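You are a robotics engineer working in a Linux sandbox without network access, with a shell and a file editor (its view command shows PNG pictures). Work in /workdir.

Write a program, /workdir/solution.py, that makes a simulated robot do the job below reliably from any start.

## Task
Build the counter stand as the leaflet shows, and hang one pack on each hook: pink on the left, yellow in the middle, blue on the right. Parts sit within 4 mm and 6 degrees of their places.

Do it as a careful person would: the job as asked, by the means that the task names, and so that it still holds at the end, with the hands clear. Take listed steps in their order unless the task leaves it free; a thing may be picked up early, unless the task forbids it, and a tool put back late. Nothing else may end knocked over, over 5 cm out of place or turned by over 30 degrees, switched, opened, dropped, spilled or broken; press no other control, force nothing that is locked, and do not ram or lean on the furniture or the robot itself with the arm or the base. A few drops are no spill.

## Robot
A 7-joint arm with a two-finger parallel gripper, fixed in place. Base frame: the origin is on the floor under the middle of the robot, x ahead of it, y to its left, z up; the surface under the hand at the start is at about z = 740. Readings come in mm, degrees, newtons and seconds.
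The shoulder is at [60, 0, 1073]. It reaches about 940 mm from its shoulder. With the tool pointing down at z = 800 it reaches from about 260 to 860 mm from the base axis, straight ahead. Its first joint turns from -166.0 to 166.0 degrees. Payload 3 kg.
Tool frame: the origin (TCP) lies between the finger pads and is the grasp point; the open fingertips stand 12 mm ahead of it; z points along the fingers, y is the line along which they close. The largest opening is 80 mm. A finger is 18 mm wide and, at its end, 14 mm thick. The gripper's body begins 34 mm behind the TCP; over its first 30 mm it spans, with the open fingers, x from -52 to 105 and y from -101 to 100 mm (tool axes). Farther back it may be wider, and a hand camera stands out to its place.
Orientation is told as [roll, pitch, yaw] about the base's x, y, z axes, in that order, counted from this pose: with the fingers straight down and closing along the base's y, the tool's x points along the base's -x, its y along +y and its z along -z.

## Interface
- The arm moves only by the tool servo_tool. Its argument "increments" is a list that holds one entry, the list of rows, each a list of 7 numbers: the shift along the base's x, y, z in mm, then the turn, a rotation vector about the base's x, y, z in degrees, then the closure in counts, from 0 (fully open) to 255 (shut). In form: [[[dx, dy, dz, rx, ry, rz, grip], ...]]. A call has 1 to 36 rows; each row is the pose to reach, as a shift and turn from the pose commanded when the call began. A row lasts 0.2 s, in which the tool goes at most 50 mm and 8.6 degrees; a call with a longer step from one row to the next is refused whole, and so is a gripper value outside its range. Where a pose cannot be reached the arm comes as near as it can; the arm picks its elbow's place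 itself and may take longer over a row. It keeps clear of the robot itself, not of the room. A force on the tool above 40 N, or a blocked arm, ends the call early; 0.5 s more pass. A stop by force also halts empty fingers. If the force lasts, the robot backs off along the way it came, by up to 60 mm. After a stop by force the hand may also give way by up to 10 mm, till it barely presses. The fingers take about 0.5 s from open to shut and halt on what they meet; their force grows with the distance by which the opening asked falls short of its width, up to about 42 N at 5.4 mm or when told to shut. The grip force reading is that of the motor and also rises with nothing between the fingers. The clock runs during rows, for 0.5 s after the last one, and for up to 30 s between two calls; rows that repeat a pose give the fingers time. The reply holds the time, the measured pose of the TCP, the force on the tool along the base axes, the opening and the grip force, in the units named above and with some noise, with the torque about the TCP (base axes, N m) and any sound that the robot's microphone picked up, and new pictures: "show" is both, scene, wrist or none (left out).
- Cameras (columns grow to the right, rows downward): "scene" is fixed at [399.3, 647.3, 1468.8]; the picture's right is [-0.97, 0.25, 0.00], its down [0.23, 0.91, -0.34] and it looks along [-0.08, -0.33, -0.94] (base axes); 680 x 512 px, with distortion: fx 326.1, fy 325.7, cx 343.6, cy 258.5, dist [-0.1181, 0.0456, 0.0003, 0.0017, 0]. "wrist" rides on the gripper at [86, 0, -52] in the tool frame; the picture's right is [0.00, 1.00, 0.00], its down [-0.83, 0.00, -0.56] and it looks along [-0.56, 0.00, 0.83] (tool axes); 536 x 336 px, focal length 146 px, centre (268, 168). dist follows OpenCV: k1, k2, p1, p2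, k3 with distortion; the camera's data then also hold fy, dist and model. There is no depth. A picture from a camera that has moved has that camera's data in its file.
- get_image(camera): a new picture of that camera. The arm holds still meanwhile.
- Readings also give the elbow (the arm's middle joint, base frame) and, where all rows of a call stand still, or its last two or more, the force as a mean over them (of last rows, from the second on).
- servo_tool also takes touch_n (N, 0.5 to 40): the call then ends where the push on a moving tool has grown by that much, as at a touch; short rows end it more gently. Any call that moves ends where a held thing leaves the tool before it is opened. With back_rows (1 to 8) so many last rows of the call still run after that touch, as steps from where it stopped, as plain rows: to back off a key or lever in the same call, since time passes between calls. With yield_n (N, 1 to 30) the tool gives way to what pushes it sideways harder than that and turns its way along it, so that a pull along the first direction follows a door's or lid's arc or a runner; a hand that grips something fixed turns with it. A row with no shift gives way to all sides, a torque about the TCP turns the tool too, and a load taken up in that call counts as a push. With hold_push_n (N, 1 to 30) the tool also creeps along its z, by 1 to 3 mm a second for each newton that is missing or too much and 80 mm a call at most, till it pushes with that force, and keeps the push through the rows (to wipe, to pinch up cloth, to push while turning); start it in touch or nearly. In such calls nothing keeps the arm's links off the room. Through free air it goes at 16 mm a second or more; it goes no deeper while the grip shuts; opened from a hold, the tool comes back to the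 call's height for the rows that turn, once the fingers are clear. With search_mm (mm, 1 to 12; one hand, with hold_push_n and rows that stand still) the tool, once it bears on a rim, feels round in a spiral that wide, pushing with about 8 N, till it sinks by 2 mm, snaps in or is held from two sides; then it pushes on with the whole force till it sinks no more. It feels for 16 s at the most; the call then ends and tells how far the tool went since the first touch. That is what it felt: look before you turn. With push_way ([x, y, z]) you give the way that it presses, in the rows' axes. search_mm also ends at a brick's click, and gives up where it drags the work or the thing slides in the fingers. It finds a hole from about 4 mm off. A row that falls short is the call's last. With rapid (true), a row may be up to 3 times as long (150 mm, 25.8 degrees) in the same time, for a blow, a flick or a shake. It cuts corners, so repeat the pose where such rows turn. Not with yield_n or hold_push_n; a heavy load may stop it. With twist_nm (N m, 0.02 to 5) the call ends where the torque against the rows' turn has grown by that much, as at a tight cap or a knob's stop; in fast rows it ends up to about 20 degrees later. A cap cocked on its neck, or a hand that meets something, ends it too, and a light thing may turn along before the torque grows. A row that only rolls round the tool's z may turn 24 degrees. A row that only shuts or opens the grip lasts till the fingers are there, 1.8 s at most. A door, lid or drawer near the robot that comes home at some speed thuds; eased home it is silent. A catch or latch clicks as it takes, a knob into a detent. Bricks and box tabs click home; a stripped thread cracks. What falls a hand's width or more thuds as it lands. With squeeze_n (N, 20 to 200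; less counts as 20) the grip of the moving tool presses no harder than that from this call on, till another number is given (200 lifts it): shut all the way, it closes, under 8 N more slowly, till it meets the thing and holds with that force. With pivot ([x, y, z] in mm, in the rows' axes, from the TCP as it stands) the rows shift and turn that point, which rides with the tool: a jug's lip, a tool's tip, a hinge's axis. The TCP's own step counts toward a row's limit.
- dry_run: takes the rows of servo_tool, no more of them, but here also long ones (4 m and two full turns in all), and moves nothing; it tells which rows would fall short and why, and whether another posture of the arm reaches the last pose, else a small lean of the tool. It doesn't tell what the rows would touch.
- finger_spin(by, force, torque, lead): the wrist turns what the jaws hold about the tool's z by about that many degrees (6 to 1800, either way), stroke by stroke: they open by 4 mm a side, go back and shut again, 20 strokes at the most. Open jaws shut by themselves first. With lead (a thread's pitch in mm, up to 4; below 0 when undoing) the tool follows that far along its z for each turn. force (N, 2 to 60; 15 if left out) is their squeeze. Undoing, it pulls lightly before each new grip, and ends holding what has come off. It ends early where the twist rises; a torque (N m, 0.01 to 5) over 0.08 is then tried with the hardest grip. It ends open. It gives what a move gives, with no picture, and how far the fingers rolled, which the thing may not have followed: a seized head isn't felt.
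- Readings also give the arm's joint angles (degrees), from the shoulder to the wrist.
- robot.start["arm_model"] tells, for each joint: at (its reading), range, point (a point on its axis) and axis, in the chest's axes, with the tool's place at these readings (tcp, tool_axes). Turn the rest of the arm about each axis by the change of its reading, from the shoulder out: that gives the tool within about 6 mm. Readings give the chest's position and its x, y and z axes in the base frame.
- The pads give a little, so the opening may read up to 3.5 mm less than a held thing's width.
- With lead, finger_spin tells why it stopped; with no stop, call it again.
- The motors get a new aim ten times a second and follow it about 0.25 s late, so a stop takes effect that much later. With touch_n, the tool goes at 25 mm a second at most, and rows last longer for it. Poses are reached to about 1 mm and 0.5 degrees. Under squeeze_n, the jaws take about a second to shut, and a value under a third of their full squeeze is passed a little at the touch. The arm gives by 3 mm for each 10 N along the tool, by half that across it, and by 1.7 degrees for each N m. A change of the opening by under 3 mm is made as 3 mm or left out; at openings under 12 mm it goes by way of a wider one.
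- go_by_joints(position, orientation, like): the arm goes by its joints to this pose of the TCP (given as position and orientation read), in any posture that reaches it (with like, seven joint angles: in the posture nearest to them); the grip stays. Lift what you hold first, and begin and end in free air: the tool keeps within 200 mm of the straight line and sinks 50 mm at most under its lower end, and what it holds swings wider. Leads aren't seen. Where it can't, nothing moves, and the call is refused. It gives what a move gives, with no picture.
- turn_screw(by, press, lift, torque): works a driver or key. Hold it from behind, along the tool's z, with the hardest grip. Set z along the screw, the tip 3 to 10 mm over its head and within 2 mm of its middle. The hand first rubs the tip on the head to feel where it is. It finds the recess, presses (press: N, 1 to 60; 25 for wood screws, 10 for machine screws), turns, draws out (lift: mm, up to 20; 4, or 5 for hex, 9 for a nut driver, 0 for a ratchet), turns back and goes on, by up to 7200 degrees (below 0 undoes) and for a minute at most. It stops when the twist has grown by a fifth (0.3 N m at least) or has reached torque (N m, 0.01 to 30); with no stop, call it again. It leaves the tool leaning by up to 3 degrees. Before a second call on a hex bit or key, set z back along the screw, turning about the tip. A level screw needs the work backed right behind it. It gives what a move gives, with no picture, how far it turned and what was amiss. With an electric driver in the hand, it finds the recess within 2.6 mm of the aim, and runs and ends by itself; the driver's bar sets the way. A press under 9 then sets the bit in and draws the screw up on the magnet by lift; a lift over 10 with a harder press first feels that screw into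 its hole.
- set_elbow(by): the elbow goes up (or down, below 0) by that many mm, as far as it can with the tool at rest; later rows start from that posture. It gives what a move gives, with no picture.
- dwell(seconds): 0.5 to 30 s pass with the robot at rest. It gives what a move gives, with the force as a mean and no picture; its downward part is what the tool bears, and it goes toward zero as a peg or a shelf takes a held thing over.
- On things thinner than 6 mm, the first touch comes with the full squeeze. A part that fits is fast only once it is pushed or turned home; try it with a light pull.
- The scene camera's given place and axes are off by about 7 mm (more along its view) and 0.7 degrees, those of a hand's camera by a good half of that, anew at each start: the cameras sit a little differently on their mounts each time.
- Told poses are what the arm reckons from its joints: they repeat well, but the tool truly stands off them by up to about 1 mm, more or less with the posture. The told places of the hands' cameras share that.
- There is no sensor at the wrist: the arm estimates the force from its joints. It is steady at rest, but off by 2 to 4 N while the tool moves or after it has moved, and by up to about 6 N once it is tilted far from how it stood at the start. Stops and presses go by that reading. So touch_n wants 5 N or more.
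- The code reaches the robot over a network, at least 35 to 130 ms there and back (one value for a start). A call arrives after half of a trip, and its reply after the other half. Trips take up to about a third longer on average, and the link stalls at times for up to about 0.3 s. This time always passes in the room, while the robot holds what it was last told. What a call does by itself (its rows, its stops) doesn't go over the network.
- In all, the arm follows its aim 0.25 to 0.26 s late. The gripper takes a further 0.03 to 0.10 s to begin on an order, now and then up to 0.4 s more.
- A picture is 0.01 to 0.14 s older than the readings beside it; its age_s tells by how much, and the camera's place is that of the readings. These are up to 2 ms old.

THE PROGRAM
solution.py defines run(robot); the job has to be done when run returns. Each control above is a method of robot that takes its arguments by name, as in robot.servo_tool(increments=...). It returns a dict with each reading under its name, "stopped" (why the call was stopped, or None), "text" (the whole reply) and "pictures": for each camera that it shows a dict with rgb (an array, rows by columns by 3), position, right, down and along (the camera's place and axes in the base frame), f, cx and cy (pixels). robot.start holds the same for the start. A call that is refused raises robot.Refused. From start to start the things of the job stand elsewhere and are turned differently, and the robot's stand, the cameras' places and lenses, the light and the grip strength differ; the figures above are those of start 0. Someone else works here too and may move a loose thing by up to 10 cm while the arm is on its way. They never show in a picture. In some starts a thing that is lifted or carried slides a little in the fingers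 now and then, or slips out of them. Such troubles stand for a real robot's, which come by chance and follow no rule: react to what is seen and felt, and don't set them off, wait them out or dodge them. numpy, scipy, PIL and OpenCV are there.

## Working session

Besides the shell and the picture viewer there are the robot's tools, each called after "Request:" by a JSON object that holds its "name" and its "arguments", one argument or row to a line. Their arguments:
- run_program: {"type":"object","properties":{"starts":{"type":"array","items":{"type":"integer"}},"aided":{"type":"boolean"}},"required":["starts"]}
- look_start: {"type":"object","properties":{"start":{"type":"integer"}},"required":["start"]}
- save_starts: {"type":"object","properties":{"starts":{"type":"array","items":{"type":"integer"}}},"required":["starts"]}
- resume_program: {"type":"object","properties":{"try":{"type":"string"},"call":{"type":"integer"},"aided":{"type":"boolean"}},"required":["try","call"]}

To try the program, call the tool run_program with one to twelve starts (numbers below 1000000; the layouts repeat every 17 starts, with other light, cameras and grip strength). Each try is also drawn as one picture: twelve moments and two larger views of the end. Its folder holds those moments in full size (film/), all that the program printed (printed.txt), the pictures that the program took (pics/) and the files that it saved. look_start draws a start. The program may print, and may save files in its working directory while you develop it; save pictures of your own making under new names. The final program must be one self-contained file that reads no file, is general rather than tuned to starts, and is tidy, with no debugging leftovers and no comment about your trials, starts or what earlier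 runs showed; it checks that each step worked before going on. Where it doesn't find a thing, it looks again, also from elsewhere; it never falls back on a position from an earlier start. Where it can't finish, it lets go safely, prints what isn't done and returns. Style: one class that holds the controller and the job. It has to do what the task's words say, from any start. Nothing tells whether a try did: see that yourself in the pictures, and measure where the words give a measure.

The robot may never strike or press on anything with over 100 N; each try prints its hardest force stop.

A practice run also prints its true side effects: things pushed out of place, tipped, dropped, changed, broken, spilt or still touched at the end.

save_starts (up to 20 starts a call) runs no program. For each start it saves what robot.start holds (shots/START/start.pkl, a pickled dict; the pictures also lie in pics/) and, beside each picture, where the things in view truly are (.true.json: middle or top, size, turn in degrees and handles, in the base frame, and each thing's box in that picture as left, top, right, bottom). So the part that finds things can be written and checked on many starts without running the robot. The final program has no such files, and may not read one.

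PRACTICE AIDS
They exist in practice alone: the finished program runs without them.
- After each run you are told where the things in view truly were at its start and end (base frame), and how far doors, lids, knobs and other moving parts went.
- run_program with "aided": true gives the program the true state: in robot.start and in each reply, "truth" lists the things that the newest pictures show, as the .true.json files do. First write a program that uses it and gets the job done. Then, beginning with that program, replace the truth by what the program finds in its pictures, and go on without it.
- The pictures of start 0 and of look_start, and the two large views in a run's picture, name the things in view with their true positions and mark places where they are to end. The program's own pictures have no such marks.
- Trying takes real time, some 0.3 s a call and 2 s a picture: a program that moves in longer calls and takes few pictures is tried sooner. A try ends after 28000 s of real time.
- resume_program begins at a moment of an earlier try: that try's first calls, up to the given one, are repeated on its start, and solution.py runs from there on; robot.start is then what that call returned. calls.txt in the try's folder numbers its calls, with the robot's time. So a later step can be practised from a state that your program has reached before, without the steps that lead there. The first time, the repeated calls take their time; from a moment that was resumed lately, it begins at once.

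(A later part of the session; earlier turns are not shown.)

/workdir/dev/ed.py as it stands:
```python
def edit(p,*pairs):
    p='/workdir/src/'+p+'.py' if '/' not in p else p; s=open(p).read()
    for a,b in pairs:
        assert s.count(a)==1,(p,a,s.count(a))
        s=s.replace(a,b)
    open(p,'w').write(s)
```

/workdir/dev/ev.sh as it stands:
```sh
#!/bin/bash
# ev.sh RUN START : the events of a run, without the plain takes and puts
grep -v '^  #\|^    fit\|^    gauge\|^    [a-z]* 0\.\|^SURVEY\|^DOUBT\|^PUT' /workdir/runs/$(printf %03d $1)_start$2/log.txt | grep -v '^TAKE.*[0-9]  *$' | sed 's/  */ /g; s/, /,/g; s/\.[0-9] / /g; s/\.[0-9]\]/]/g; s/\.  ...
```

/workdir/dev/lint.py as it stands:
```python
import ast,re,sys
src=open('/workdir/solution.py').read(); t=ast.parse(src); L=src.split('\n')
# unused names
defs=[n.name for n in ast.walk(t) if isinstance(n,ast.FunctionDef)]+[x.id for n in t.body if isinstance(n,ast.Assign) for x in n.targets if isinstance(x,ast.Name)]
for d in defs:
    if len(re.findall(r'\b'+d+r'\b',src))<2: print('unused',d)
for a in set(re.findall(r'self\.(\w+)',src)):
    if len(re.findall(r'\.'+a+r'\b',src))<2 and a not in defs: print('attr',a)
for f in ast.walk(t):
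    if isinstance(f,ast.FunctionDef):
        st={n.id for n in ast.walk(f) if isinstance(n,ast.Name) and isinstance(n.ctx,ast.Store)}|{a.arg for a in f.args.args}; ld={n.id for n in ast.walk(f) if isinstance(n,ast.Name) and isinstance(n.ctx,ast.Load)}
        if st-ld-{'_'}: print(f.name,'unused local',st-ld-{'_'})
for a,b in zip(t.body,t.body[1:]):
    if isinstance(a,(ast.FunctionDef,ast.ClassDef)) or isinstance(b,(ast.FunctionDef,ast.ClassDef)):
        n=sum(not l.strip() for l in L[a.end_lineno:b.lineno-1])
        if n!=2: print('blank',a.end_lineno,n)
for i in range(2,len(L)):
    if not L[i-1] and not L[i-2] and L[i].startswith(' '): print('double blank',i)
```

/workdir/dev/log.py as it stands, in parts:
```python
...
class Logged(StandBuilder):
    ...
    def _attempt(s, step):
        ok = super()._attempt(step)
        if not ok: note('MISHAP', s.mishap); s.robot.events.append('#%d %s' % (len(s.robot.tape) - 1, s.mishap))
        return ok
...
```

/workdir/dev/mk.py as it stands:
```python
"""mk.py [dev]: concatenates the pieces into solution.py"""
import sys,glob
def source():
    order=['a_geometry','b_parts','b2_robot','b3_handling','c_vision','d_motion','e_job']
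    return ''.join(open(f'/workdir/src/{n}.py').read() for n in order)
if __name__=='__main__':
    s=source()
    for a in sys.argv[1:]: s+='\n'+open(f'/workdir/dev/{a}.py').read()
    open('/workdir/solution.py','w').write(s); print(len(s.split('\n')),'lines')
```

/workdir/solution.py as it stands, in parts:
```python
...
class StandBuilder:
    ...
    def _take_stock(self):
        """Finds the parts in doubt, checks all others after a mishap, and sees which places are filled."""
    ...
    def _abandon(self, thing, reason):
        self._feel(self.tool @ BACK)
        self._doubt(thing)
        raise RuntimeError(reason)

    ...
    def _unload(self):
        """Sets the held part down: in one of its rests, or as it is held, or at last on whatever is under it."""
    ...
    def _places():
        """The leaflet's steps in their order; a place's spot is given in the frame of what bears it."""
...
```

```bash
cd /workdir/dev; ./py <<'E'
from ed import edit
edit('b3_handling',("""        self.things, self.snags, self.dragged, self.ways_in, self.places = [], [], [], [], self._places()
""","""        self.things, self.places = [], self._places()
        self.snags, self.bumps, self.dragged, self.ways_in = [], [], [], []
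"""))
edit('e_job',("for tool, width in self.snags:","for tool, width in self.snags + self.bumps:"),
("""            self._abandon(thing, f"the fingers met something""","""            self.bumps.append(self.snags[-1])
            self._abandon(thing, f"the fingers met something"""),
('''        """The ways to take a part as it lies, one for each grasp that has room."""
''','''        """The ways to take a part as it lies, one for each grasp that has room.

        A grasp costs more near a snag, where taking has just failed, and near a bump, where the fingers were stopped.
        """
'''),
('''        """Finds the parts in doubt, checks all others after a mishap, and sees which places are filled."""
''','''        """Frees the hand, finds parts in doubt, checks all after a mishap, and sees which places are filled."""
        if self.held:
            self._unload()
'''),
("""        if self.held:
            self._unload()
        self._take_stock()
        place =""","""        self._take_stock()
        place ="""),
("""        if any(self._attempt(self._survey) for _ in range(5)):
            self._attempt(self._free_hemmed_bar)
""","""        if self._persist(self._survey, 5):
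            self._persist(self._free_hemmed_bar, 3)
"""),
("""    def build(self):
""",'''    def _persist(self, step, count):
        """Tries a step up to so many times, and tells whether it went through."""
        return any(self._attempt(step) for _ in range(count))

    def build(self):
'''))
E
python3 mk.py; python3 lint.py; awk 'length>120' ../solution.py; python3 mk.py log; cat log.py | head -70
```

```text
2013 lines
unused run
unused __init__
2108 lines
# ---- development wrapper
import pickle, time, traceback, warnings
warnings.simplefilter('ignore')
np.set_printoptions(precision=1, suppress=True, linewidth=200)
LOG = []
MEASURE = False
def show(T): return np.r_[T[:3, 3], Rotation.from_matrix(T[:3, :3]).as_euler('xyz', degrees=True)]
def note(*a):
    LOG.append(' '.join(str(x) for x in a))
USUAL = ('clock', 'position', 'orientation', 'ft_force', 'ft_torque', 'opening', 'finger_force', 'joint angles', 'elbow', 'chest position', 'chest axes', 'mean force', "joints allow a turn about the tool's z of", 'stops so far')
class Tape:
    def __init__(s, robot):
        s.robot, s.start, s.Refused, s.tape, s.b, s.pics = robot, robot.start, robot.Refused, [], None, 0
        s.keep('start', {}, robot.start)
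    def keep(s, name, k, r):
        r = dict(r)
        if r.get('pictures'):
            r['pictures'] = {c: dict(p, rgb=cv2.imencode('.png', np.asarray(p['rgb']))[1].tobytes()) for c, p in r['pictures'].items()}
        s.tape.append((name, k, r))
    def __getattr__(s, name):
        def call(**k):
            r = getattr(s.robot, name)(**k); s.keep(name, k, r); n = len(s.tape) - 1
            if name == 'get_image':
                s.truth = r.get('truth', []); note('  #%d photo' % n); return r
            extra = [l[:150] for l in r['text'].split('\n') if l.split(':')[0] not in USUAL]
            T = inv(s.b.frame) @ s.b._tool_in_robot(r) @ DOWN
            note('  #%d %.0fs' % (n, r['clock']), name if name != 'servo_tool' else ('feel' if 'touch_n' in k else 'move'), show(T), 'F', r['ft_force'], 'op', r['opening'], 'q3 %.0f q4 %.0f q6 %.0f' % tuple(np.array(r['joint angles'])[[2, 3, 5]]), *extra)
            return r
        return call
class Logged(StandBuilder):
    def true(s, thing):
        c = transform(s.frame @ thing.pose, thing.shape.middle[None])[0]
        T = sorted(getattr(s.robot, 'truth', []), key=lambda t: norm(t['centre'] - c))[:1]
        return ' '.join('| truth-est %s tilt %s' % ((t['centre'] - c) @ s.frame[:3, :3], t['tilt']) for t in T if norm(t['centre'] - c) < 60)
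    def _survey(s):
        super()._survey()
        note('SURVEY frame', show(s.frame), 'eye', difference(np.eye(4), s.eye))
        for th in s.things[1:]:
            if th.name != 'holder': note('   ', th.name, '%.2f' % th.score, show(th.pose), '' if th.sure else 'UNSURE')
    def _measure(s, thing, views, *a, **k):
        before = thing.pose; r = super()._measure(thing, views, *a, **k)
        note('    fit', thing.name, '%.2f' % s._match(thing, views), show(thing.pose), 'moved', difference(before, thing.pose), s.true(thing)); return r
    def _gauge(s, view):
        before = s.grip; super()._gauge(view); d = difference(before, s.grip); m = transform(s.grip @ inv(before), np.zeros((1, 3)))[0]
        note('    gauge', s.held.name, '%.2f' % s._match(s.held, [view]), 'slide', m, d[3:], s.true(s.held), 'SLID' if norm(m) > 3.5 else '')
    def _doubt(s, thing):
        note('DOUBT', thing.name, show(thing.pose)); super()._doubt(thing)
    def _find_fallen(s, name, views, *a):
        f = super()._find_fallen(name, views, *a)
        note('    search', name, len(views), *['%.2f %s %s' % (t.score, show(t.pose).round().astype(int).tolist(), s.true(t) if t is f[0] else '') for t in f[:2]]); return f
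    def _locate(s, thing):
        note('LOCATE', thing.name, 'from call', len(s.robot.tape)); s.robot.states[len(s.robot.tape)] = snapshot(s)
        n = len(s.things); super()._locate(thing)
        note('FOUND' if len(s.things) == n else 'NOTFOUND', thing.name, '%.2f' % s.things[-1].score, show(s.things[-1].pose))
    def _choose(s, place):
        s.robot.states[len(s.robot.tape)] = snapshot(s); return super()._choose(place)
    def _take(s, o):
        T = o.thing.pose @ pose(rz=o.flip) @ o.grasp.pose
        note('TAKE', o.thing.name, show(o.thing.pose), 'tool', show(T @ DOWN), 'w', o.grasp.width, 'roll', o.roll, 'cost %.1f' % o.cost, 'sink' if o.grasp.sink else '', 'astray' if o.thing.astray else ''); return super()._take(o)
    def _drag(s, o):
        note('DRAG', o.thing.name, show(o.thing.pose), 'tool', show(o.tool @ DOWN), 'by', o.shift[:2], 'strain %.0f cost %.1f' % (o.strain, o.cost), 'PUSH' if o.run_up else ''); return super()._drag(o)
    def _put(s, place):
        note('PUT', place.name, show(s._goal(place))); return super()._put(place)
    def _set_down(s, stop):
        note('SETDOWN', s.held.name, show(stop)); return super()._set_down(stop)
    def _plan(s, goal):
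        c = super()._plan(goal)
        if c is None: note('NOWAY', show(s.tool @ DOWN), show(goal @ DOWN)); s.robot.states['noway%d' % len(s.robot.tape)] = dict(snapshot(s), goal=goal)
        return c
    def _inspect(s):
```

Request:
{"name": "run_program", "arguments": {
  "starts": [356,373,339,400,401,402]
}}

```text
start 356: the program ran to its end; ended at 925 s after 433 calls; force stops 0; side effects: none; picture: runs/033_start356/film.png
truly, at the start (base frame, mm): stand upright middle [742.0, 247.0, 890.0], turned -45.0 degrees; stand upright middle [799.0, 191.0, 890.0], turned -45.0 degrees; notched bar middle [381.0, 526.0, 751.0], turned 48.0 degrees; display hook middle [657.0, 197.0, 781.0], turned -45.0 degrees; hair clip pack middle [617.0, 23.0, 794.0], turned -45.0 degrees; display hook middle [685.0, 169.0, 781.0], turned -45.0 degrees; hair band pack middle [673.0, -34.0, 794.0], turned -45.0 degrees; display hook middle [714.0, 141.0, 781.0], turned -45.0 degrees; hair pin pack middle [560.0, 79.0, 794.0], turned -45.0 degrees; notched bar middle [279.0, 517.0, 759.0], turned 46.0 degrees; display hook middle [742.0, 112.0, 781.0], turned -45.0 degrees; hair clip pack middle [714.0, 7.0, 794.0], turned -45.0 degrees; display hook middle [770.0, 84.0, 781.0], turned -45.0 degrees; hair band pack middle [601.0, 120.0, 794.0], turned -45.0 degrees; display hook middle [798.0, 56.0, 781.0], turned -45.0 degrees; hair pin pack middle [658.0, 63.0, 794.0], turned -45.0 degrees
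truly, at the end (base frame, mm): stand upright middle [419.0, 476.0, 896.0], turned -45.0 degrees; stand upright middle [617.0, 278.0, 896.0], turned -45.0 degrees; notched bar middle [514.0, 373.0, 858.0], turned -45.0 degrees; display hook middle [494.0, 352.0, 984.0], turned -45.0 degrees; hair clip pack middle [430.0, 409.0, 930.0], turned -45.0 degrees; display hook middle [495.0, 353.0, 862.0], turned -45.0 degrees; hair band pack middle [490.0, 349.0, 930.0], turned -45.0 degrees; display hook middle [555.0, 293.0, 862.0], turned -45.0 degrees; hair pin pack middle [551.0, 289.0, 930.0], turned -45.0 degrees; notched bar middle [513.0, 372.0, 980.0], turned -45.0 degrees; display hook middle [435.0, 414.0, 862.0], turned -45.0 degrees; hair clip pack middle [431.0, 409.0, 808.0], turned -45.0 degrees; display hook middle [434.0, 412.0, 984.0], turned -45.0 degrees; hair band pack middle [492.0, 349.0, 808.0], turned -45.0 degrees; display hook middle [554.0, 292.0, 984.0], turned -45.0 degrees; hair pin pack middle [551.0, 288.0, 808.0], turned -45.0 degrees
The stand is built and the packs hang on their hooks.
real 680 cpu 101 calls 434 #43 the bar is no longer where it was

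start 373: the program ran to its end; ended at 1159 s after 531 calls; force stops 0; side effects: none; picture: runs/033_start373/film.png
truly, at the start (base frame, mm): stand upright middle [742.0, 247.0, 890.0], turned -45.0 degrees; stand upright middle [799.0, 191.0, 890.0], turned -45.0 degrees; notched bar middle [381.0, 526.0, 751.0], turned 48.0 degrees; display hook middle [657.0, 197.0, 781.0], turned -45.0 degrees; hair clip pack middle [617.0, 23.0, 794.0], turned -45.0 degrees; display hook middle [685.0, 169.0, 781.0], turned -45.0 degrees; hair band pack middle [673.0, -34.0, 794.0], turned -45.0 degrees; display hook middle [714.0, 141.0, 781.0], turned -45.0 degrees; hair pin pack middle [560.0, 79.0, 794.0], turned -45.0 degrees; notched bar middle [279.0, 517.0, 759.0], turned 46.0 degrees; display hook middle [742.0, 112.0, 781.0], turned -45.0 degrees; hair clip pack middle [714.0, 7.0, 794.0], turned -45.0 degrees; display hook middle [770.0, 84.0, 781.0], turned -45.0 degrees; hair band pack middle [601.0, 120.0, 794.0], turned -45.0 degrees; display hook middle [798.0, 56.0, 781.0], turned -45.0 degrees; hair pin pack middle [658.0, 63.0, 794.0], turned -45.0 degrees
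truly, at the end (base frame, mm): stand upright middle [419.0, 476.0, 896.0], turned -45.0 degrees; stand upright middle [617.0, 278.0, 896.0], turned -45.0 degrees; notched bar middle [514.0, 373.0, 858.0], turned 135.0 degrees; display hook middle [493.0, 353.0, 984.0], turned -45.0 degrees; hair clip pack middle [429.0, 409.0, 930.0], turned -45.0 degrees; display hook middle [495.0, 354.0, 862.0], turned -45.0 degrees; hair band pack middle [490.0, 349.0, 930.0], turned -45.0 degrees; display hook middle [555.0, 294.0, 862.0], turned -45.0 degrees; hair pin pack middle [550.0, 290.0, 930.0], turned -45.0 degrees; notched bar middle [513.0, 372.0, 980.0], turned -45.0 degrees; display hook middle [434.0, 414.0, 862.0], turned -45.0 degrees; hair clip pack middle [429.0, 410.0, 808.0], turned -45.0 degrees; display hook middle [433.0, 413.0, 984.0], turned -45.0 degrees; hair band pack middle [490.0, 350.0, 808.0], turned -45.0 degrees; display hook middle [553.0, 293.0, 984.0], turned -45.0 degrees; hair pin pack middle [552.0, 290.0, 808.0], turned -45.0 degrees
The stand is built and the packs hang on their hooks.
real 840 cpu 141 calls 532 #30 the fingers met something on their way to the bar #193 the hook slipped out of the fingers #345 the yellow slipped out of the fingers

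start 339: the program ran to its end; ended at 887 s after 408 calls; force stops 0; side effects: none; picture: runs/033_start339/film.png
truly, at the start (base frame, mm): stand upright middle [742.0, 247.0, 890.0], turned -45.0 degrees; stand upright middle [799.0, 191.0, 890.0], turned -45.0 degrees; notched bar middle [381.0, 526.0, 751.0], turned 48.0 degrees; display hook middle [657.0, 197.0, 781.0], turned -45.0 degrees; hair clip pack middle [617.0, 23.0, 794.0], turned -45.0 degrees; display hook middle [685.0, 169.0, 781.0], turned -45.0 degrees; hair band pack middle [673.0, -34.0, 794.0], turned -45.0 degrees; display hook middle [714.0, 141.0, 781.0], turned -45.0 degrees; hair pin pack middle [560.0, 79.0, 794.0], turned -45.0 degrees; notched bar middle [279.0, 517.0, 759.0], turned 46.0 degrees; display hook middle [742.0, 112.0, 781.0], turned -45.0 degrees; hair clip pack middle [714.0, 7.0, 794.0], turned -45.0 degrees; display hook middle [770.0, 84.0, 781.0], turned -45.0 degrees; hair band pack middle [601.0, 120.0, 794.0], turned -45.0 degrees; display hook middle [798.0, 56.0, 781.0], turned -45.0 degrees; hair pin pack middle [658.0, 63.0, 794.0], turned -45.0 degrees
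truly, at the end (base frame, mm): stand upright middle [419.0, 476.0, 896.0], turned -45.0 degrees; stand upright middle [617.0, 278.0, 896.0], turned -45.0 degrees; notched bar middle [514.0, 373.0, 858.0], turned 135.0 degrees; display hook middle [493.0, 353.0, 984.0], turned -45.0 degrees; hair clip pack middle [429.0, 410.0, 930.0], turned -45.0 degrees; display hook middle [495.0, 354.0, 862.0], turned -45.0 degrees; hair band pack middle [489.0, 350.0, 930.0], turned -45.0 degrees; display hook middle [435.0, 414.0, 862.0], turned -45.0 degrees; hair pin pack middle [551.0, 289.0, 930.0], turned -45.0 degrees; notched bar middle [513.0, 372.0, 980.0], turned -45.0 degrees; display hook middle [433.0, 413.0, 984.0], turned -45.0 degrees; hair clip pack middle [430.0, 410.0, 808.0], turned -45.0 degrees; display hook middle [553.0, 293.0, 984.0], turned -45.0 degrees; hair band pack middle [492.0, 350.0, 808.0], turned -45.0 degrees; display hook middle [555.0, 294.0, 862.0], turned -45.0 degrees; hair pin pack middle [550.0, 288.0, 808.0], turned -45.0 degrees
The stand is built and the packs hang on their hooks.
real 669 cpu 88 calls 409 #30 the fingers met something on their way to the bar

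start 400: the program ran to its end; ended at 832 s after 376 calls; force stops 0; side effects: none; picture: runs/033_start400/film.png
truly, at the start (base frame, mm): stand upright middle [778.0, 353.0, 890.0], turned -45.0 degrees; stand upright middle [834.0, 297.0, 890.0], turned -45.0 degrees; notched bar middle [333.0, 549.0, 751.0], turned 43.0 degrees; display hook middle [692.0, 303.0, 781.0], turned -45.0 degrees; hair clip pack middle [652.0, 129.0, 794.0], turned -45.0 degrees; display hook middle [721.0, 275.0, 781.0], turned -45.0 degrees; hair band pack middle [709.0, 72.0, 794.0], turned -45.0 degrees; display hook middle [749.0, 247.0, 781.0], turned -45.0 degrees; hair pin pack middle [595.0, 185.0, 794.0], turned -45.0 degrees; notched bar middle [122.0, 777.0, 751.0], turned -131.0 degrees; display hook middle [777.0, 218.0, 781.0], turned -45.0 degrees; hair clip pack middle [750.0, 113.0, 794.0], turned -45.0 degrees; display hook middle [806.0, 190.0, 781.0], turned -45.0 degrees; hair band pack middle [636.0, 226.0, 794.0], turned -45.0 degrees; display hook middle [834.0, 162.0, 781.0], turned -45.0 degrees; hair pin pack middle [693.0, 170.0, 794.0], turned -45.0 degrees
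truly, at the end (base frame, mm): stand upright middle [455.0, 582.0, 896.0], turned -45.0 degrees; stand upright middle [653.0, 384.0, 896.0], turned -45.0 degrees; notched bar middle [550.0, 479.0, 858.0], turned -45.0 degrees; display hook middle [469.0, 518.0, 984.0], turned -45.0 degrees; hair clip pack middle [465.0, 515.0, 930.0], turned -46.0 degrees; display hook middle [470.0, 519.0, 862.0], turned -45.0 degrees; hair band pack middle [526.0, 454.0, 930.0], turned -45.0 degrees; display hook middle [590.0, 400.0, 862.0], turned -45.0 degrees; hair pin pack middle [585.0, 395.0, 930.0], turned -45.0 degrees; notched bar middle [549.0, 477.0, 980.0], turned 135.0 degrees; display hook middle [530.0, 460.0, 862.0], turned -45.0 degrees; hair clip pack middle [465.0, 517.0, 808.0], turned -45.0 degrees; display hook middle [589.0, 398.0, 984.0], turned -45.0 degrees; hair band pack middle [526.0, 457.0, 808.0], turned -45.0 degrees; display hook middle [530.0, 458.0, 984.0], turned -45.0 degrees; hair pin pack middle [587.0, 395.0, 808.0], turned -45.0 degrees
The stand is built and the packs hang on their hooks.
real 600 cpu 72 calls 377 #200 the bar slipped out of the fingers

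start 401: the program ran to its end; ended at 685 s after 323 calls; force stops 0; side effects: none; picture: runs/033_start401/film.png
truly, at the start (base frame, mm): stand upright middle [742.0, 247.0, 890.0], turned -45.0 degrees; stand upright middle [799.0, 191.0, 890.0], turned -45.0 degrees; notched bar middle [328.0, 285.0, 755.0], turned -41.0 degrees; display hook middle [657.0, 197.0, 781.0], turned -45.0 degrees; hair clip pack middle [617.0, 23.0, 794.0], turned -45.0 degrees; display hook middle [685.0, 169.0, 781.0], turned -45.0 degrees; hair band pack middle [673.0, -34.0, 794.0], turned -45.0 degrees; display hook middle [714.0, 141.0, 781.0], turned -45.0 degrees; hair pin pack middle [560.0, 79.0, 794.0], turned -45.0 degrees; notched bar middle [111.0, 655.0, 751.0], turned -137.0 degrees; display hook middle [742.0, 112.0, 781.0], turned -45.0 degrees; hair clip pack middle [714.0, 7.0, 794.0], turned -45.0 degrees; display hook middle [770.0, 84.0, 781.0], turned -45.0 degrees; hair band pack middle [601.0, 120.0, 794.0], turned -45.0 degrees; display hook middle [798.0, 56.0, 781.0], turned -45.0 degrees; hair pin pack middle [658.0, 63.0, 794.0], turned -45.0 degrees
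truly, at the end (base frame, mm): stand upright middle [419.0, 476.0, 896.0], turned -45.0 degrees; stand upright middle [617.0, 278.0, 896.0], turned -45.0 degrees; notched bar middle [513.0, 372.0, 980.0], turned -45.0 degrees; display hook middle [494.0, 352.0, 984.0], turned -45.0 degrees; hair clip pack middle [430.0, 409.0, 930.0], turned -45.0 degrees; display hook middle [495.0, 353.0, 862.0], turned -45.0 degrees; hair band pack middle [490.0, 348.0, 930.0], turned -45.0 degrees; display hook middle [556.0, 293.0, 862.0], turned -45.0 degrees; hair pin pack middle [550.0, 288.0, 930.0], turned -45.0 degrees; notched bar middle [515.0, 372.0, 858.0], turned 135.0 degrees; display hook middle [435.0, 413.0, 862.0], turned -45.0 degrees; hair clip pack middle [431.0, 410.0, 808.0], turned -45.0 degrees; display hook middle [434.0, 412.0, 984.0], turned -45.0 degrees; hair band pack middle [491.0, 349.0, 808.0], turned -45.0 degrees; display hook middle [554.0, 292.0, 984.0], turned -45.0 degrees; hair pin pack middle [552.0, 288.0, 808.0], turned -45.0 degrees
The stand is built and the packs hang on their hooks.
real 497 cpu 59 calls 324

start 402: the program ran to its end; ended at 974 s after 429 calls; force stops 0; side effects: none; picture: runs/033_start402/film.png
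truly, at the start (base frame, mm): stand upright middle [742.0, 177.0, 890.0], turned -45.0 degrees; stand upright middle [799.0, 120.0, 890.0], turned -45.0 degrees; notched bar middle [305.0, 425.0, 759.0], turned 45.0 degrees; display hook middle [657.0, 127.0, 781.0], turned -45.0 degrees; hair clip pack middle [617.0, -48.0, 794.0], turned -45.0 degrees; display hook middle [685.0, 98.0, 781.0], turned -45.0 degrees; hair band pack middle [673.0, -105.0, 794.0], turned -45.0 degrees; display hook middle [714.0, 70.0, 781.0], turned -45.0 degrees; hair pin pack middle [560.0, 8.0, 794.0], turned -45.0 degrees; notched bar middle [269.0, 460.0, 759.0], turned 45.0 degrees; display hook middle [742.0, 42.0, 781.0], turned -45.0 degrees; hair clip pack middle [714.0, -64.0, 794.0], turned -45.0 degrees; display hook middle [770.0, 14.0, 781.0], turned -45.0 degrees; hair band pack middle [601.0, 50.0, 794.0], turned -45.0 degrees; display hook middle [798.0, -15.0, 781.0], turned -45.0 degrees; hair pin pack middle [658.0, -7.0, 794.0], turned -45.0 degrees
truly, at the end (base frame, mm): stand upright middle [419.0, 405.0, 896.0], turned -45.0 degrees; stand upright middle [617.0, 207.0, 896.0], turned -45.0 degrees; notched bar middle [514.0, 302.0, 858.0], turned -45.0 degrees; display hook middle [493.0, 282.0, 984.0], turned -45.0 degrees; hair clip pack middle [429.0, 338.0, 930.0], turned -45.0 degrees; display hook middle [433.0, 342.0, 984.0], turned -45.0 degrees; hair band pack middle [489.0, 278.0, 930.0], turned -45.0 degrees; display hook middle [555.0, 223.0, 862.0], turned -45.0 degrees; hair pin pack middle [551.0, 218.0, 930.0], turned -45.0 degrees; notched bar middle [512.0, 302.0, 980.0], turned -45.0 degrees; display hook middle [435.0, 343.0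, 862.0], turned -45.0 degrees; hair clip pack middle [429.0, 338.0, 808.0], turned -45.0 degrees; display hook middle [495.0, 283.0, 862.0], turned -45.0 degrees; hair band pack middle [492.0, 278.0, 808.0], turned -45.0 degrees; display hook middle [553.0, 222.0, 984.0], turned -45.0 degrees; hair pin pack middle [551.0, 219.0, 808.0], turned -45.0 degrees
The stand is built and the packs hang on their hooks.
real 691 cpu 110 calls 430 #59 there is no free way
```

```bash
cd /workdir/dev; for s in 356 373 339 400 402; do echo "== $s"; ./ev.sh 33 $s 150 | grep -v '^ search\|^LOCATE' | cut -c1-150; done; sed -n 45,75p ../runs/033_start356/log.txt | cut -c1-170; grep -n 'NOWAY' -B14 -A22 ../runs/033_start402/log.txt | cut -c1-170
```

```text
== 356
FOUND header 0.82 [-74 385 6 0 0 -89]
MISHAP the bar is no longer where it was
FOUND bar 0.81 [-22 183 -1 0 0 -87]
TAKE bar [-22 183 -1 0 0 -87] tool [89 188 17 0 0 2] w 8 roll 0 cost 14 astray
SETDOWN bar [-210 10 0 0 0 -177]
FOUND bar 0.87 [-209 10 -1 0 0 -177]
SETDOWN strip [-150 10 0 0 0 180]
FOUND strip 1.07 [-149 11 0 0 0 -179]
TAKE strip [-149 11 0 0 0 0] tool [-149 -18 31 0 0 90] w 3 roll 0 cost 0 astray
TAKE bar [-209 10 -1 0 0 2] tool [-208 -11 22 0 12 92] w 8 roll 0 cost 3 astray
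TAKE header [-74 385 6 0 0 -89] tool [-74 385 62 0 0 0] w 3 roll 0 cost 0 astray
real 680 cpu 101
== 373
MISHAP the fingers met something on their way to the bar
FOUND bar 0.93 [0 202 0 0 0 92]
TAKE bar [0 202 0 0 0 92] tool [-21 201 23 0 0 2] w 8 roll 0 cost 5 astray
SETDOWN bar [-180 10 0 0 0 2]
FOUND bar 0.89 [-179 9 -1 0 -1 2]
TAKE bar [-179 9 -1 0 -1 2] tool [-179 -12 23 1 0 -87] w 8 roll 0 cost 3 astray
MISHAP the hook slipped out of the fingers
FOUND hook 0.65 [-46 -224 43 179 -55 7]
TAKE hook [-46 -224 43 179 -55 7] tool [-44 -224 43 0 22 -173] w 17 roll 0 cost 99 astray
SETDOWN hook [-211 24 43 179 -55 97]
FOUND hook 0.77 [-213 15 20 179 -29 98]
TAKE hook [-213 15 20 179 -29 98] tool [-208 -20 20 0 15 98] w 8 roll 0 cost 25 astray
SETDOWN hook [0 146 306 -90 0 120]
FOUND hook 0.80 [0 146 306 -90 0 120]
TAKE hook [0 146 306 -90 0 120] tool [-11 139 311 156 89 6] w 15 roll 0 cost 3 astray
MISHAP the yellow slipped out of the fingers
FOUND yellow 0 [-167 -130 0 0 0 0]
TAKE yellow [-167 -130 0 0 0 0] tool [-167 -151 92 0 0 -90] w 2 roll 0 cost 8 astray
real 840 cpu 141
== 339
MISHAP the fingers met something on their way to the bar
FOUND bar 0.97 [0 203 -1 0 0 92]
TAKE bar [0 203 -1 0 0 92] tool [-22 202 23 0 0 2] w 8 roll 0 cost 5 astray
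SETDOWN bar [-180 10 0 0 0 2]
FOUND bar 0.96 [-179 9 -1 0 0 2]
TAKE bar [-179 9 -1 0 0 2] tool [-178 -12 23 0 0 -87] w 8 roll 0 cost 4 astray
real 669 cpu 88
== 400
MISHAP the bar slipped out of the fingers
FOUND bar 0.76 [-131 495 3 1 0 -131]
TAKE bar [-131 495 3 -1 0 48] tool [-115 481 21 0 -1 -41] w 8 roll 0 cost 1 astray
real 600 cpu 72
== 402
SETDOWN header [180 -140 0 0 0 30]
NOWAY [-80 384 113 0 0 0] [179 -139 95 0 0 120]
NOWAY [-149 0 399 0 0 0] [179 -139 95 0 0 120]
MISHAP there is no free way
SETDOWN header [-180 10 0 0 0 0]
FOUND header 0.97 [-188 8 1 167 -89 -167]
FOUND strip 1.10 [-88 357 7 0 0 92]
TAKE strip [-88 357 7 0 0 -87] tool [-58 358 38 0 0 -177] w 3 roll 0 cost 0 astray
TAKE header [-188 8 1 -167 89 12] tool [-223 -101 15 0 0 -90] w 67 roll 0 cost 25 sink astray
SETDOWN header [-3 105 300 90 -89 179]
FOUND header 0.86 [-3 105 299 107 -89 162]
TAKE header [-3 105 299 -107 89 -17] tool [26 161 300 90 0 -179] w 3 roll 0 cost 1 astray
real 691 cpu 110
    hook 0.53 [ -11.3 -385.    38.7   -0.2   -2.     0.8] 
LOCATE header from call 26
  #26 62s move [ 18.7 348.8 219.7   1.  -19.3 172.6] F [1.0, -0.8, 0.0] op 80.0 q3 15 q4 70 q6 85
  #27 63s move [  28.9  385.2  259.6   -0.1  -19.7 -179.9] F [0.2, 1.2, 0.3] op 80.0 q3 16 q4 52 q6 97
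  #28 photo
  #29 70s move [-18.5 418.4 272.3  -0.1  19.7  30. ] F [-0.1, 0.8, -1.4] op 80.0 q3 -9 q4 60 q6 97
  #30 photo
  #31 74s move [-166.2  333.9  259.1    0.1  -19.8   29.9] F [-0.1, -0.3, 2.4] op 80.0 q3 -7 q4 145 q6 22
  #32 photo
    search header 3 0.73 [-69, 385, 7, 0, 0, -90]  0.28 [-148, 370, 99, 37, -25, 90] 
  #33 78s move [-94.  369.9 177.1  -0.1 -20.1  30.4] F [-1.1, -0.4, 0.3] op 80.0 q3 -9 q4 132 q6 13
  #34 photo
  #35 81s move [-13.1 417.2 164.6   0.2  19.9  30.1] F [1.2, 0.3, -0.8] op 80.0 q3 -8 q4 66 q6 85
  #36 photo
  #37 84s move [-68.9 355.  176.6  -0.4 -19.9  89.8] F [0.0, 1.1, 1.6] op 80.0 q3 10 q4 121 q6 34
  #38 photo
  #39 87s move [-43.6 370.5 176.9   0.5 -19.9 149.8] F [-0.3, -0.1, 0.2] op 80.0 q3 14 q4 96 q6 65
  #40 photo
    search header 4 0.82 [-75, 385, 7, 0, 0, -90]  0.25 [-174, 387, 168, -124, 0, -90] 
FOUND header 0.82 [-74.6 385.1   6.8  -0.1   0.  -89.9]
TAKE bar [ -0.7 202.9   0.4  -0.3   0.1 -87.5] tool [ 21.4 203.9  24.8   0.1   0.3   2.5] w 8.0 roll 0 cost 5.9  
  #41 102s move [ 21.9 203.3  77.    0.1   0.2   2.7] F [-0.9, -0.7, -0.1] op 24.4 q3 -16 q4 106 q6 39
  #42 103s set_elbow [ 21.9 203.4  77.2  -0.    0.1   2.7] F [-0.9, -0.8, -0.1] op 24.4 q3 -16 q4 106 q6 39 out of reach, approached as far as the arm can: row 1
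  #43 photo
DOUBT bar [ -0.7 202.9   0.4  -0.3   0.1 -87.5]
    fit bar 0.01 [ -0.7 202.9   0.4  -0.3   0.1 -87.5] moved [0. 0. 0. 0. 0. 0.] 
MISHAP the bar is no longer where it was
LOCATE bar from call 44
  #44 106s move [-97.6 203.7 226.8  -0.2 -19.7   0.1] F [-1.1, 0.6, -0.3] op 24.4 q3 -28 q4 144 q6 20
  #45 photo
  #46 110s move [ 47.9 118.8 227.4   0.3 -20.2 120. ] F [-0.6, 0.5, -0.1] op 24.4 q3 -12 q4 91 q6 72
78-  #49 113s feel [ -22.5 -140.4  320.2    0.   -25.2    0. ] F [0.9, -0.1, -0.2] op 44.1 q3 -1 q4 130 q6 31
79-  #50 photo
80-    fit upright 0.89 [  -0.1 -140.2   13.4   -0.1    0.1    0.1] moved [-0.1 -0.2 -0.9 -0.1  0.1  0.1] 
81-TAKE header [-79.9 386.    6.4  -0.2   1.  -89.8] tool [-79.7 385.1  62.4   1.    0.2   0.2] w 3.0 roll 0 cost 8.0  
82-  #51 128s move [-79.6 383.8 114.3   1.   -0.    0.3] F [-1.6, -0.5, 0.2] op 19.9 q3 31 q4 128 q6 33
83-  #52 129s set_elbow [-79.4 383.6 114.3   1.1  -0.    0.3] F [-0.5, 0.2, 0.5] op 19.9 q3 16 q4 129 q6 32 out of reach, approached as far as the arm can: row 1
84-  #53 photo
85-    fit header 0.81 [-80.4 385.2   5.7   0.    0.2 -89.9] moved [-0.5 -0.9 -0.7 -0.8 -0.2 -0.1] 
86-  #54 131s feel [-80.9 385.2 101.9   0.3  -0.   -0.2] F [-0.3, 0.0, -0.2] op 19.9 q3 15 q4 128 q6 31
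87-  #55 134s feel [-80.2 384.7  61.5   0.3   0.1   0.3] F [-0.9, -0.1, 0.7] op 19.9 q3 14 q4 127 q6 26
88-  #56 136s move [-80.2 384.4  61.5   0.2   0.1   0.2] F [-0.2, -0.5, 0.7] op 2.3 q3 13 q4 127 q6 26
89-  #57 138s feel [-80.4 384.9 113.6   0.3   0.1   0.3] F [-0.6, -0.3, -2.6] op 2.3 q3 16 q4 128 q6 32
90-DOUBT strip [-88.7 356.2   7.9   0.2  -6.2 -88.1]
91-SETDOWN header [ 180. -140.    0.    0.    0.   30.]
92:NOWAY [-80.4 384.9 113.6   0.3   0.1   0.3] [ 179.9 -139.8   95.9    0.     0.1  120. ]
93-  #58 147s move [-149.6   -0.1  399.7   -0.1   -0.1    0. ] F [0.2, -0.2, -0.7] op 2.3 q3 -14 q4 135 q6 71
94-  #59 148s set_elbow [-149.7   -0.1  399.7   -0.1   -0.1    0. ] F [0.3, -0.1, -0.7] op 2.3 q3 -14 q4 135 q6 71 out of reach, approached as far as the arm can: row 1
95:NOWAY [-149.7   -0.1  399.7   -0.1   -0.1    0. ] [ 179.9 -139.8   95.9    0.     0.1  120. ]
96-MISHAP there is no free way
97-SETDOWN header [-180.   10.    0.    0.    0.    0.]
98-  #60 156s move [-180.2   10.1   95.8   -0.1    0.1   89.7] F [-1.2, 0.9, -0.9] op 2.3 q3 -41 q4 160 q6 18
99-  #61 photo
100-    gauge header 0.70 slide [-0.   0.2 -1.1] [ 0.   0.4 -0. ]  
101-  #62 157s feel [-179.3   10.9   94.9    0.2   -0.2   90.2] F [-1.6, 0.4, -1.1] op 2.3 q3 -40 q4 159 q6 18
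102-  #63 159s feel [-179.9    9.7   62.     0.2   -0.2   90.2] F [0.0, -0.6, -0.9] op 2.3 q3 -31 q4 157 q6 14
103-  #64 162s feel [-179.4    9.5   53.5   -0.2   -0.    90.1] F [-0.5, -1.4, -0.2] op 2.3 q3 -28 q4 156 q6 12 stopped in row 12: the force on the tool changed by as muc
104-  #65 163s move [-179.6    9.9   53.3   -0.4   -0.3   89.8] F [-0.2, -1.2, -0.6] op 20.7 q3 -27 q4 156 q6 12
105-  #66 166s feel [-180.1    9.8  105.1   -0.4   -0.3   89.8] F [0.3, 0.5, -0.4] op 20.7 q3 -44 q4 160 q6 19
106-DOUBT header [-179.4    9.    -1.2   -0.3   -0.2    0.1]
107-LOCATE header from call 67
108-  #67 171s move [ -74.6    9.1  258.8    0.2  -19.9 -179.9] F [-0.8, -0.2, -0.8] op 20.7 q3 -40 q4 121 q6 74
109-  #68 photo
110-  #69 176s move [-232.5  -81.3  258.    -0.2  -20.2   60. ] F [-0.5, 0.4, -0.1] op 20.7 q3 -36 q4 156 q6 50
111-  #70 178s set_elbow [-231.9  -82.   258.5   -0.2  -20.2   60. ] F [-0.1, -0.4, -0.2] op 20.7 q3 -6 q4 155 q6 54 out of reach, approached as far as the arm can: row 1
112-  #71 photo
113-  #72 182s move [-116.3    9.7  272.8    0.    20.     0. ] F [-0.5, 0.3, -2.3] op 20.7 q3 21 q4 128 q6 74
114-  #73 photo
115-    search header 3 0.95 [-188, 9, 1, 127, -90, -128]  0.30 [-240, 6, 76, -173, 22, -176] 
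116-  #74 189s move [-181.9    8.6  161.9    7.9  -18.4  157.2] F [-1.0, 0.3, -0.2] op 20.7 q3 16 q4 146 q6 55
117-  #75 191s move [-192.     8.8  136.    -0.2  -20.3 -180. ] F [-0.5, -0.2, 0.1] op 20.7 q3 16 q4 148 q6 51
```

```bash
cd /workdir/dev; for d in ../runs/*_start*; do s=${d##*start}; if [ $((s % 17)) = 11 ] && [ -f $d/log.txt ]; then echo "== $d"; grep 'MISHAP\|^TAKE \(header\|strip\)\|^DRAG\|^SETDOWN\|^real\|^FOUND header\|^    \(header\|strip\|bar\) ' $d/log.txt | cut -c1-150; fi; done | tail -70
```

```text
MISHAP the bar slipped out of the fingers
MISHAP the bar slipped out of the fingers
FOUND header 0.90 [-179.9    9.6    1.5 -159.6  -89.6  159.6]
TAKE header [-179.9    9.6    1.5  159.6   89.6  -20.4] tool [-213.9 -100.3   16.3    0.    -0.1  -90. ] w 67.99999999999997 roll 0 cost 24.1 sink ast
SETDOWN header [  28.4 -123.   299.7 -164.7  -89.5 -165.4]
FOUND header 1.13 [  27.9 -121.6  299.7 -138.3  -89.5  168.1]
TAKE header [  27.9 -121.6  299.7  138.3   89.5  -11.9] tool [ -35.6 -123.4  299.2   90.4   -0.4  -60.2] w 3.0 roll 0 cost 1.8  astray
real 1590 cpu 251
== ../runs/025_start215
    header 0.52 [-80.  385.9   6.5   0.1   0.9 -90.3] 
    strip 0.86 [-88.4 354.6   8.8   0.1   5.5  92.6] 
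    bar 0.75 [-75.1 235.1   7.2   0.    0.4 -90. ] 
    bar 0.75 [-75.1 285.    7.1  -0.    0.3 -90. ] 
TAKE strip [-88.4 354.6   8.8  -0.1  -5.5 -87.4] tool [-197.2  353.3   46.4   -5.9   22.     0.4] w 3.000000000000004 roll -17 cost 39.6  
TAKE header [-80.  385.9   6.5  -0.1  -0.9  89.7] tool [-80.  385.   62.5   0.9  -0.1  -0.3] w 3.0 roll 0 cost 0.2  
real 772 cpu 71
== ../runs/030_start300
    header 0.56 [-79.3 386.9   6.3   0.    1.3 -90. ] 
    strip 0.85 [-88.5 355.3   8.5  -0.    5.1  92.5] 
    bar 0.75 [-75.2 285.3   6.8   0.1   0.2 -90. ] 
    bar 0.75 [-75.1 235.3   6.9   0.1   0.3 -90. ] 
TAKE strip [-88.5 355.3   8.5   0.   -5.1 -87.5] tool [-198.6  353.2   39.3    5.1    0.  -177.5] w 2.999999999999998 roll 17 cost 34.9  
SETDOWN strip [-210.  -20.    0.    0.    0.  180.]
TAKE strip [-209.7  -20.5   -0.2    0.     0.     0.2] tool [-209.5  -50.6   30.8    0.   -12.    90.2] w 3.0 roll 0 cost 1.1  astray
MISHAP the blue slipped out of the fingers
MISHAP the fingers missed the blue
MISHAP the yellow slipped out of the fingers
SETDOWN yellow [ -3.9 103.3 305.7  95.  -89.2 175.1]
TAKE header [-79.3 386.9   6.3   0.    1.3 -90. ] tool [-79.3 385.6  62.3   1.3  -0.    0. ] w 3.0 roll 0 cost 0.3  
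real 765 cpu 102
== ../runs/032_start334
    header 0.60 [-79.9 385.6   6.9   0.    0.9 -89.9] 
    strip 0.89 [-88.3 355.7   8.9  -0.   -7.4 -87.7] 
    bar 0.74 [-75.3 234.9   7.5  -0.1   0.4 -89.8] 
    bar 0.71 [-76.  285.    9.1  -0.8   0.  -90. ] 
TAKE header [-79.9 385.6   6.9   0.    0.9 -89.9] tool [-79.9 384.7  62.9   0.9  -0.    0.1] w 3.0 roll 0 cost 8.3  
SETDOWN header [ 180. -140.    0.    0.    0.   30.]
MISHAP there is no free way
SETDOWN header [-180.   10.    0.    0.    0.    0.]
FOUND header 0.96 [-180.5    9.9    0.5  171.3   89.8  171.6]
TAKE strip [-89.1 357.2   8.   -0.2   0.3 -87.5] tool [ -59.   358.3   38.9   -0.3   -0.2 -177.5] w 3.0 roll 0 cost 0.2  astray
MISHAP the strip slipped out of the fingers
TAKE strip [-89.3 343.1   8.6  -0.9 -70.4 -89. ] tool [-89.2 358.3  23.4   1.5   0.3  -0. ] w 35.00000000000003 roll 0 cost 12.7 sink astray
SETDOWN strip [  18.9 -140.1  299.1   27.1  -89.8  -27. ]
MISHAP the strip slipped out of the fingers
TAKE strip [-123.7 -104.6   59.    81.7  -67.4   76. ] tool [-89.3 -67.3  55.7  -0.   22.4  68.4] w 34.99999999999997 roll 0 cost 14.6 sink astray
SETDOWN strip [  9.2 154.9 299.2  73.3 -89.8 -13.3]
TAKE strip [  8.4 155.7 299.1  20.3 -89.3  40.6] tool [-32.9 143.2 299.6  89.3   0.3 -29.1] w 3.0 roll 0 cost 0.3  astray
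MISHAP the hook slipped out of the fingers
SETDOWN hook [  2.4 137.1 306.7  90.5  -0.2 -60. ]
DRAG header [-180.5    9.9    0.5 -171.3  -89.8   -8.4] tool [-144.5  -34.9   17.3    0.    30.   180. ] by [-69.3 -40. ] strain 15 cost -2.2 
FOUND header 0.97 [-249.4  -30.5    1.2 -152.4  -89.6  -27.4]
TAKE header [-249.4  -30.5    1.2 -152.4  -89.6  -27.4] tool [-215.2  -75.4   15.6   -0.     0.2  -89.8] w 68.00000000000003 roll 0 cost 30.5 sink ast
real 1165 cpu 179
== ../runs/033_start402
    header 0.53 [-79.9 386.    6.4  -0.2   1.  -89.8] 
    strip 0.86 [-88.7 356.2   7.9  -0.2   6.2  91.9] 
    bar 0.75 [-75.  235.2   7.   -0.    0.4 -89.9] 
    bar 0.74 [-75.1 285.2   7.    0.    0.3 -89.9] 
TAKE header [-79.9 386.    6.4  -0.2   1.  -89.8] tool [-79.7 385.1  62.4   1.    0.2   0.2] w 3.0 roll 0 cost 8.0  
SETDOWN header [ 180. -140.    0.    0.    0.   30.]
MISHAP there is no free way
SETDOWN header [-180.   10.    0.    0.    0.    0.]
FOUND header 0.97 [-188.1    8.6    1.1  167.1  -89.6 -167.8]
TAKE strip [-88.9 357.3   7.9  -0.    0.1 -87.7] tool [ -58.9  358.5   38.9   -0.1   -0.  -177.7] w 3.0 roll 0 cost 0.2  astray
TAKE header [-188.1    8.6    1.1 -167.1   89.6   12.2] tool [-223.5 -101.1   15.5    0.     0.1  -90.7] w 67.99999999999997 roll 0 cost 25.1 sink ast
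SETDOWN header [ -3.7 105.  300.2  90.7 -89.2 179.6]
FOUND header 0.86 [ -3.1 105.6 299.9 107.4 -89.3 162.9]
TAKE header [  -3.1  105.6  299.9 -107.4   89.3  -17.1] tool [  26.7  161.7  300.1   90.2    0.7 -179.8] w 3.0 roll 0 cost 1.7  astray
real 691 cpu 110
```

View /workdir/runs/033_start402/film.png

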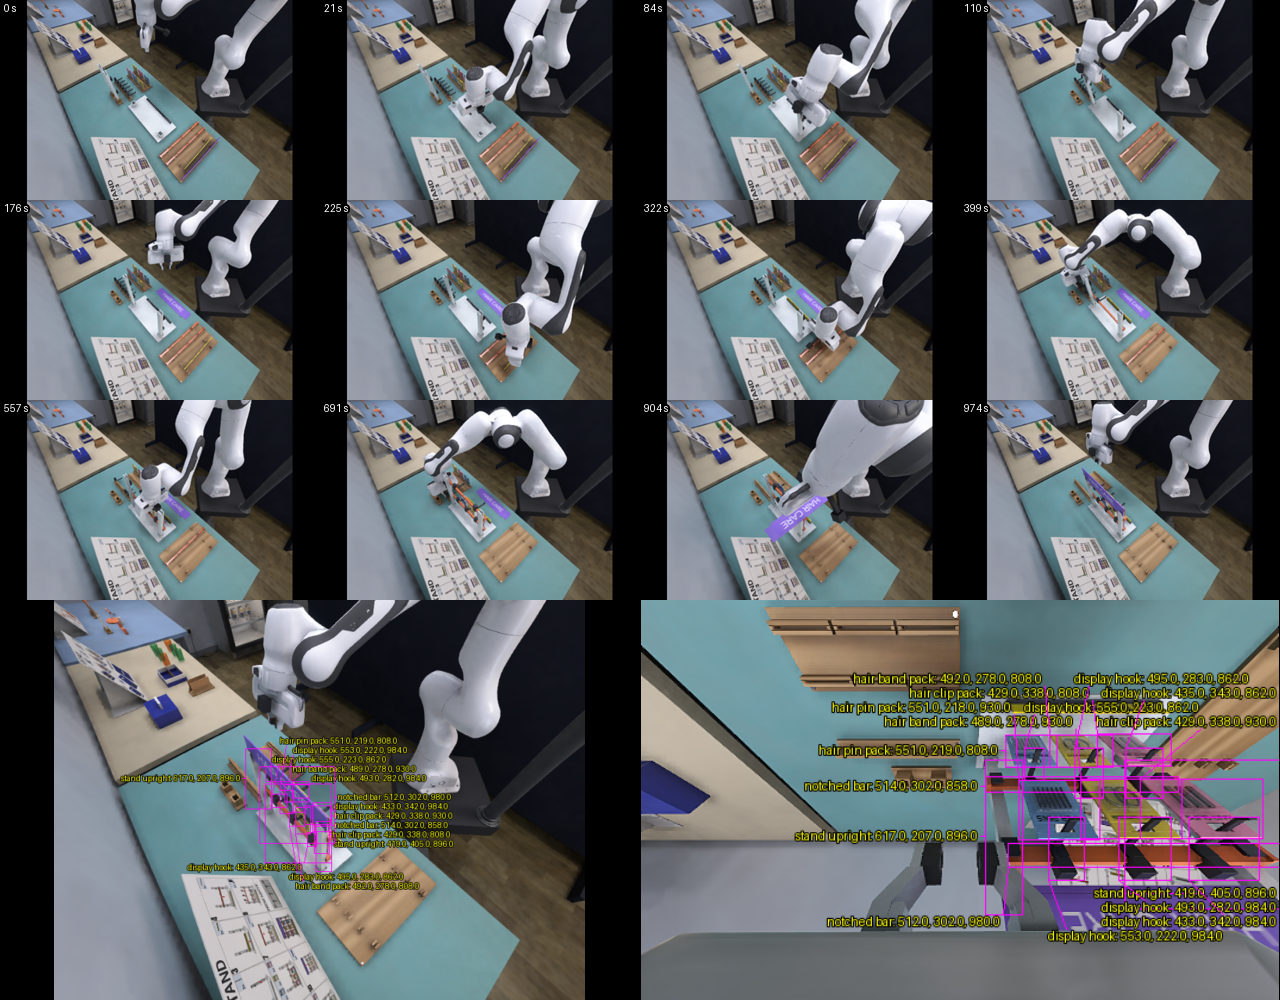

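```bash
cd /workdir/dev; python3 mk.py; python3 lint.py; awk 'length>120' ../solution.py; grep -n '^class \|^import\|^from\|print(\|open(\|pickle\|truth' ../solution.py; grep -n -i 'trial\|start [0-9]\|debug\|earlier run\|layout\|todo' ../solution.py; sed -n 1,32p ../solution.py; cp ../solution.py clean_v1.py; md5sum ../solution.py
```

```text
2013 lines
unused run
unused __init__
7:import itertools
8:from functools import partial
9:from types import SimpleNamespace as Record
11:import cv2
12:import numpy as np
13:from numpy.linalg import inv, norm
14:from scipy.spatial import cKDTree
15:from scipy.spatial.transform import Rotation
630:class StandBuilder:
1416:    def _open(self):
1444:        likely = [thing.origin, *(self._goal(place) for place in self._open() if place.name == thing.name)]
1488:        for place in self._open():
1960:        place = next((place for place in self._open() if place.tries < TRIES), None)
2008:        print(f"Not done: {', '.join(left)}." if left else "The stand is built and the packs hang on their hooks.")
"""Builds the counter stand and hangs the packs on its hooks.

Lengths are in mm, angles in degrees, poses are 4 x 4 matrices.  All work is done in the stand's
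frame: its origin lies on the table midway between the sockets, x points to the back, y to the
left and z up.  A part's own frame has these axes when the part is in its place.
"""
import itertools
from functools import partial
from types import SimpleNamespace as Record

import cv2
import numpy as np
from numpy.linalg import inv, norm
from scipy.spatial import cKDTree
from scipy.spatial.transform import Rotation


def pose(x=0.0, y=0.0, z=0.0, rx=0.0, ry=0.0, rz=0.0):
    """A shift with turns about the fixed x, y and z axes, in that order."""
    result = np.eye(4)
    result[:3, :3] = Rotation.from_euler("xyz", [rx, ry, rz], degrees=True).as_matrix()
    result[:3, 3] = x, y, z
    return result


def shifts(points):
    """The poses that shift to these points without a turn."""
    result = np.tile(np.eye(4), points.shape[:-1] + (1, 1))
    result[..., :3, 3] = points
    return result


752a4111ab6953c87b95403f83a486c0  ../solution.py
```

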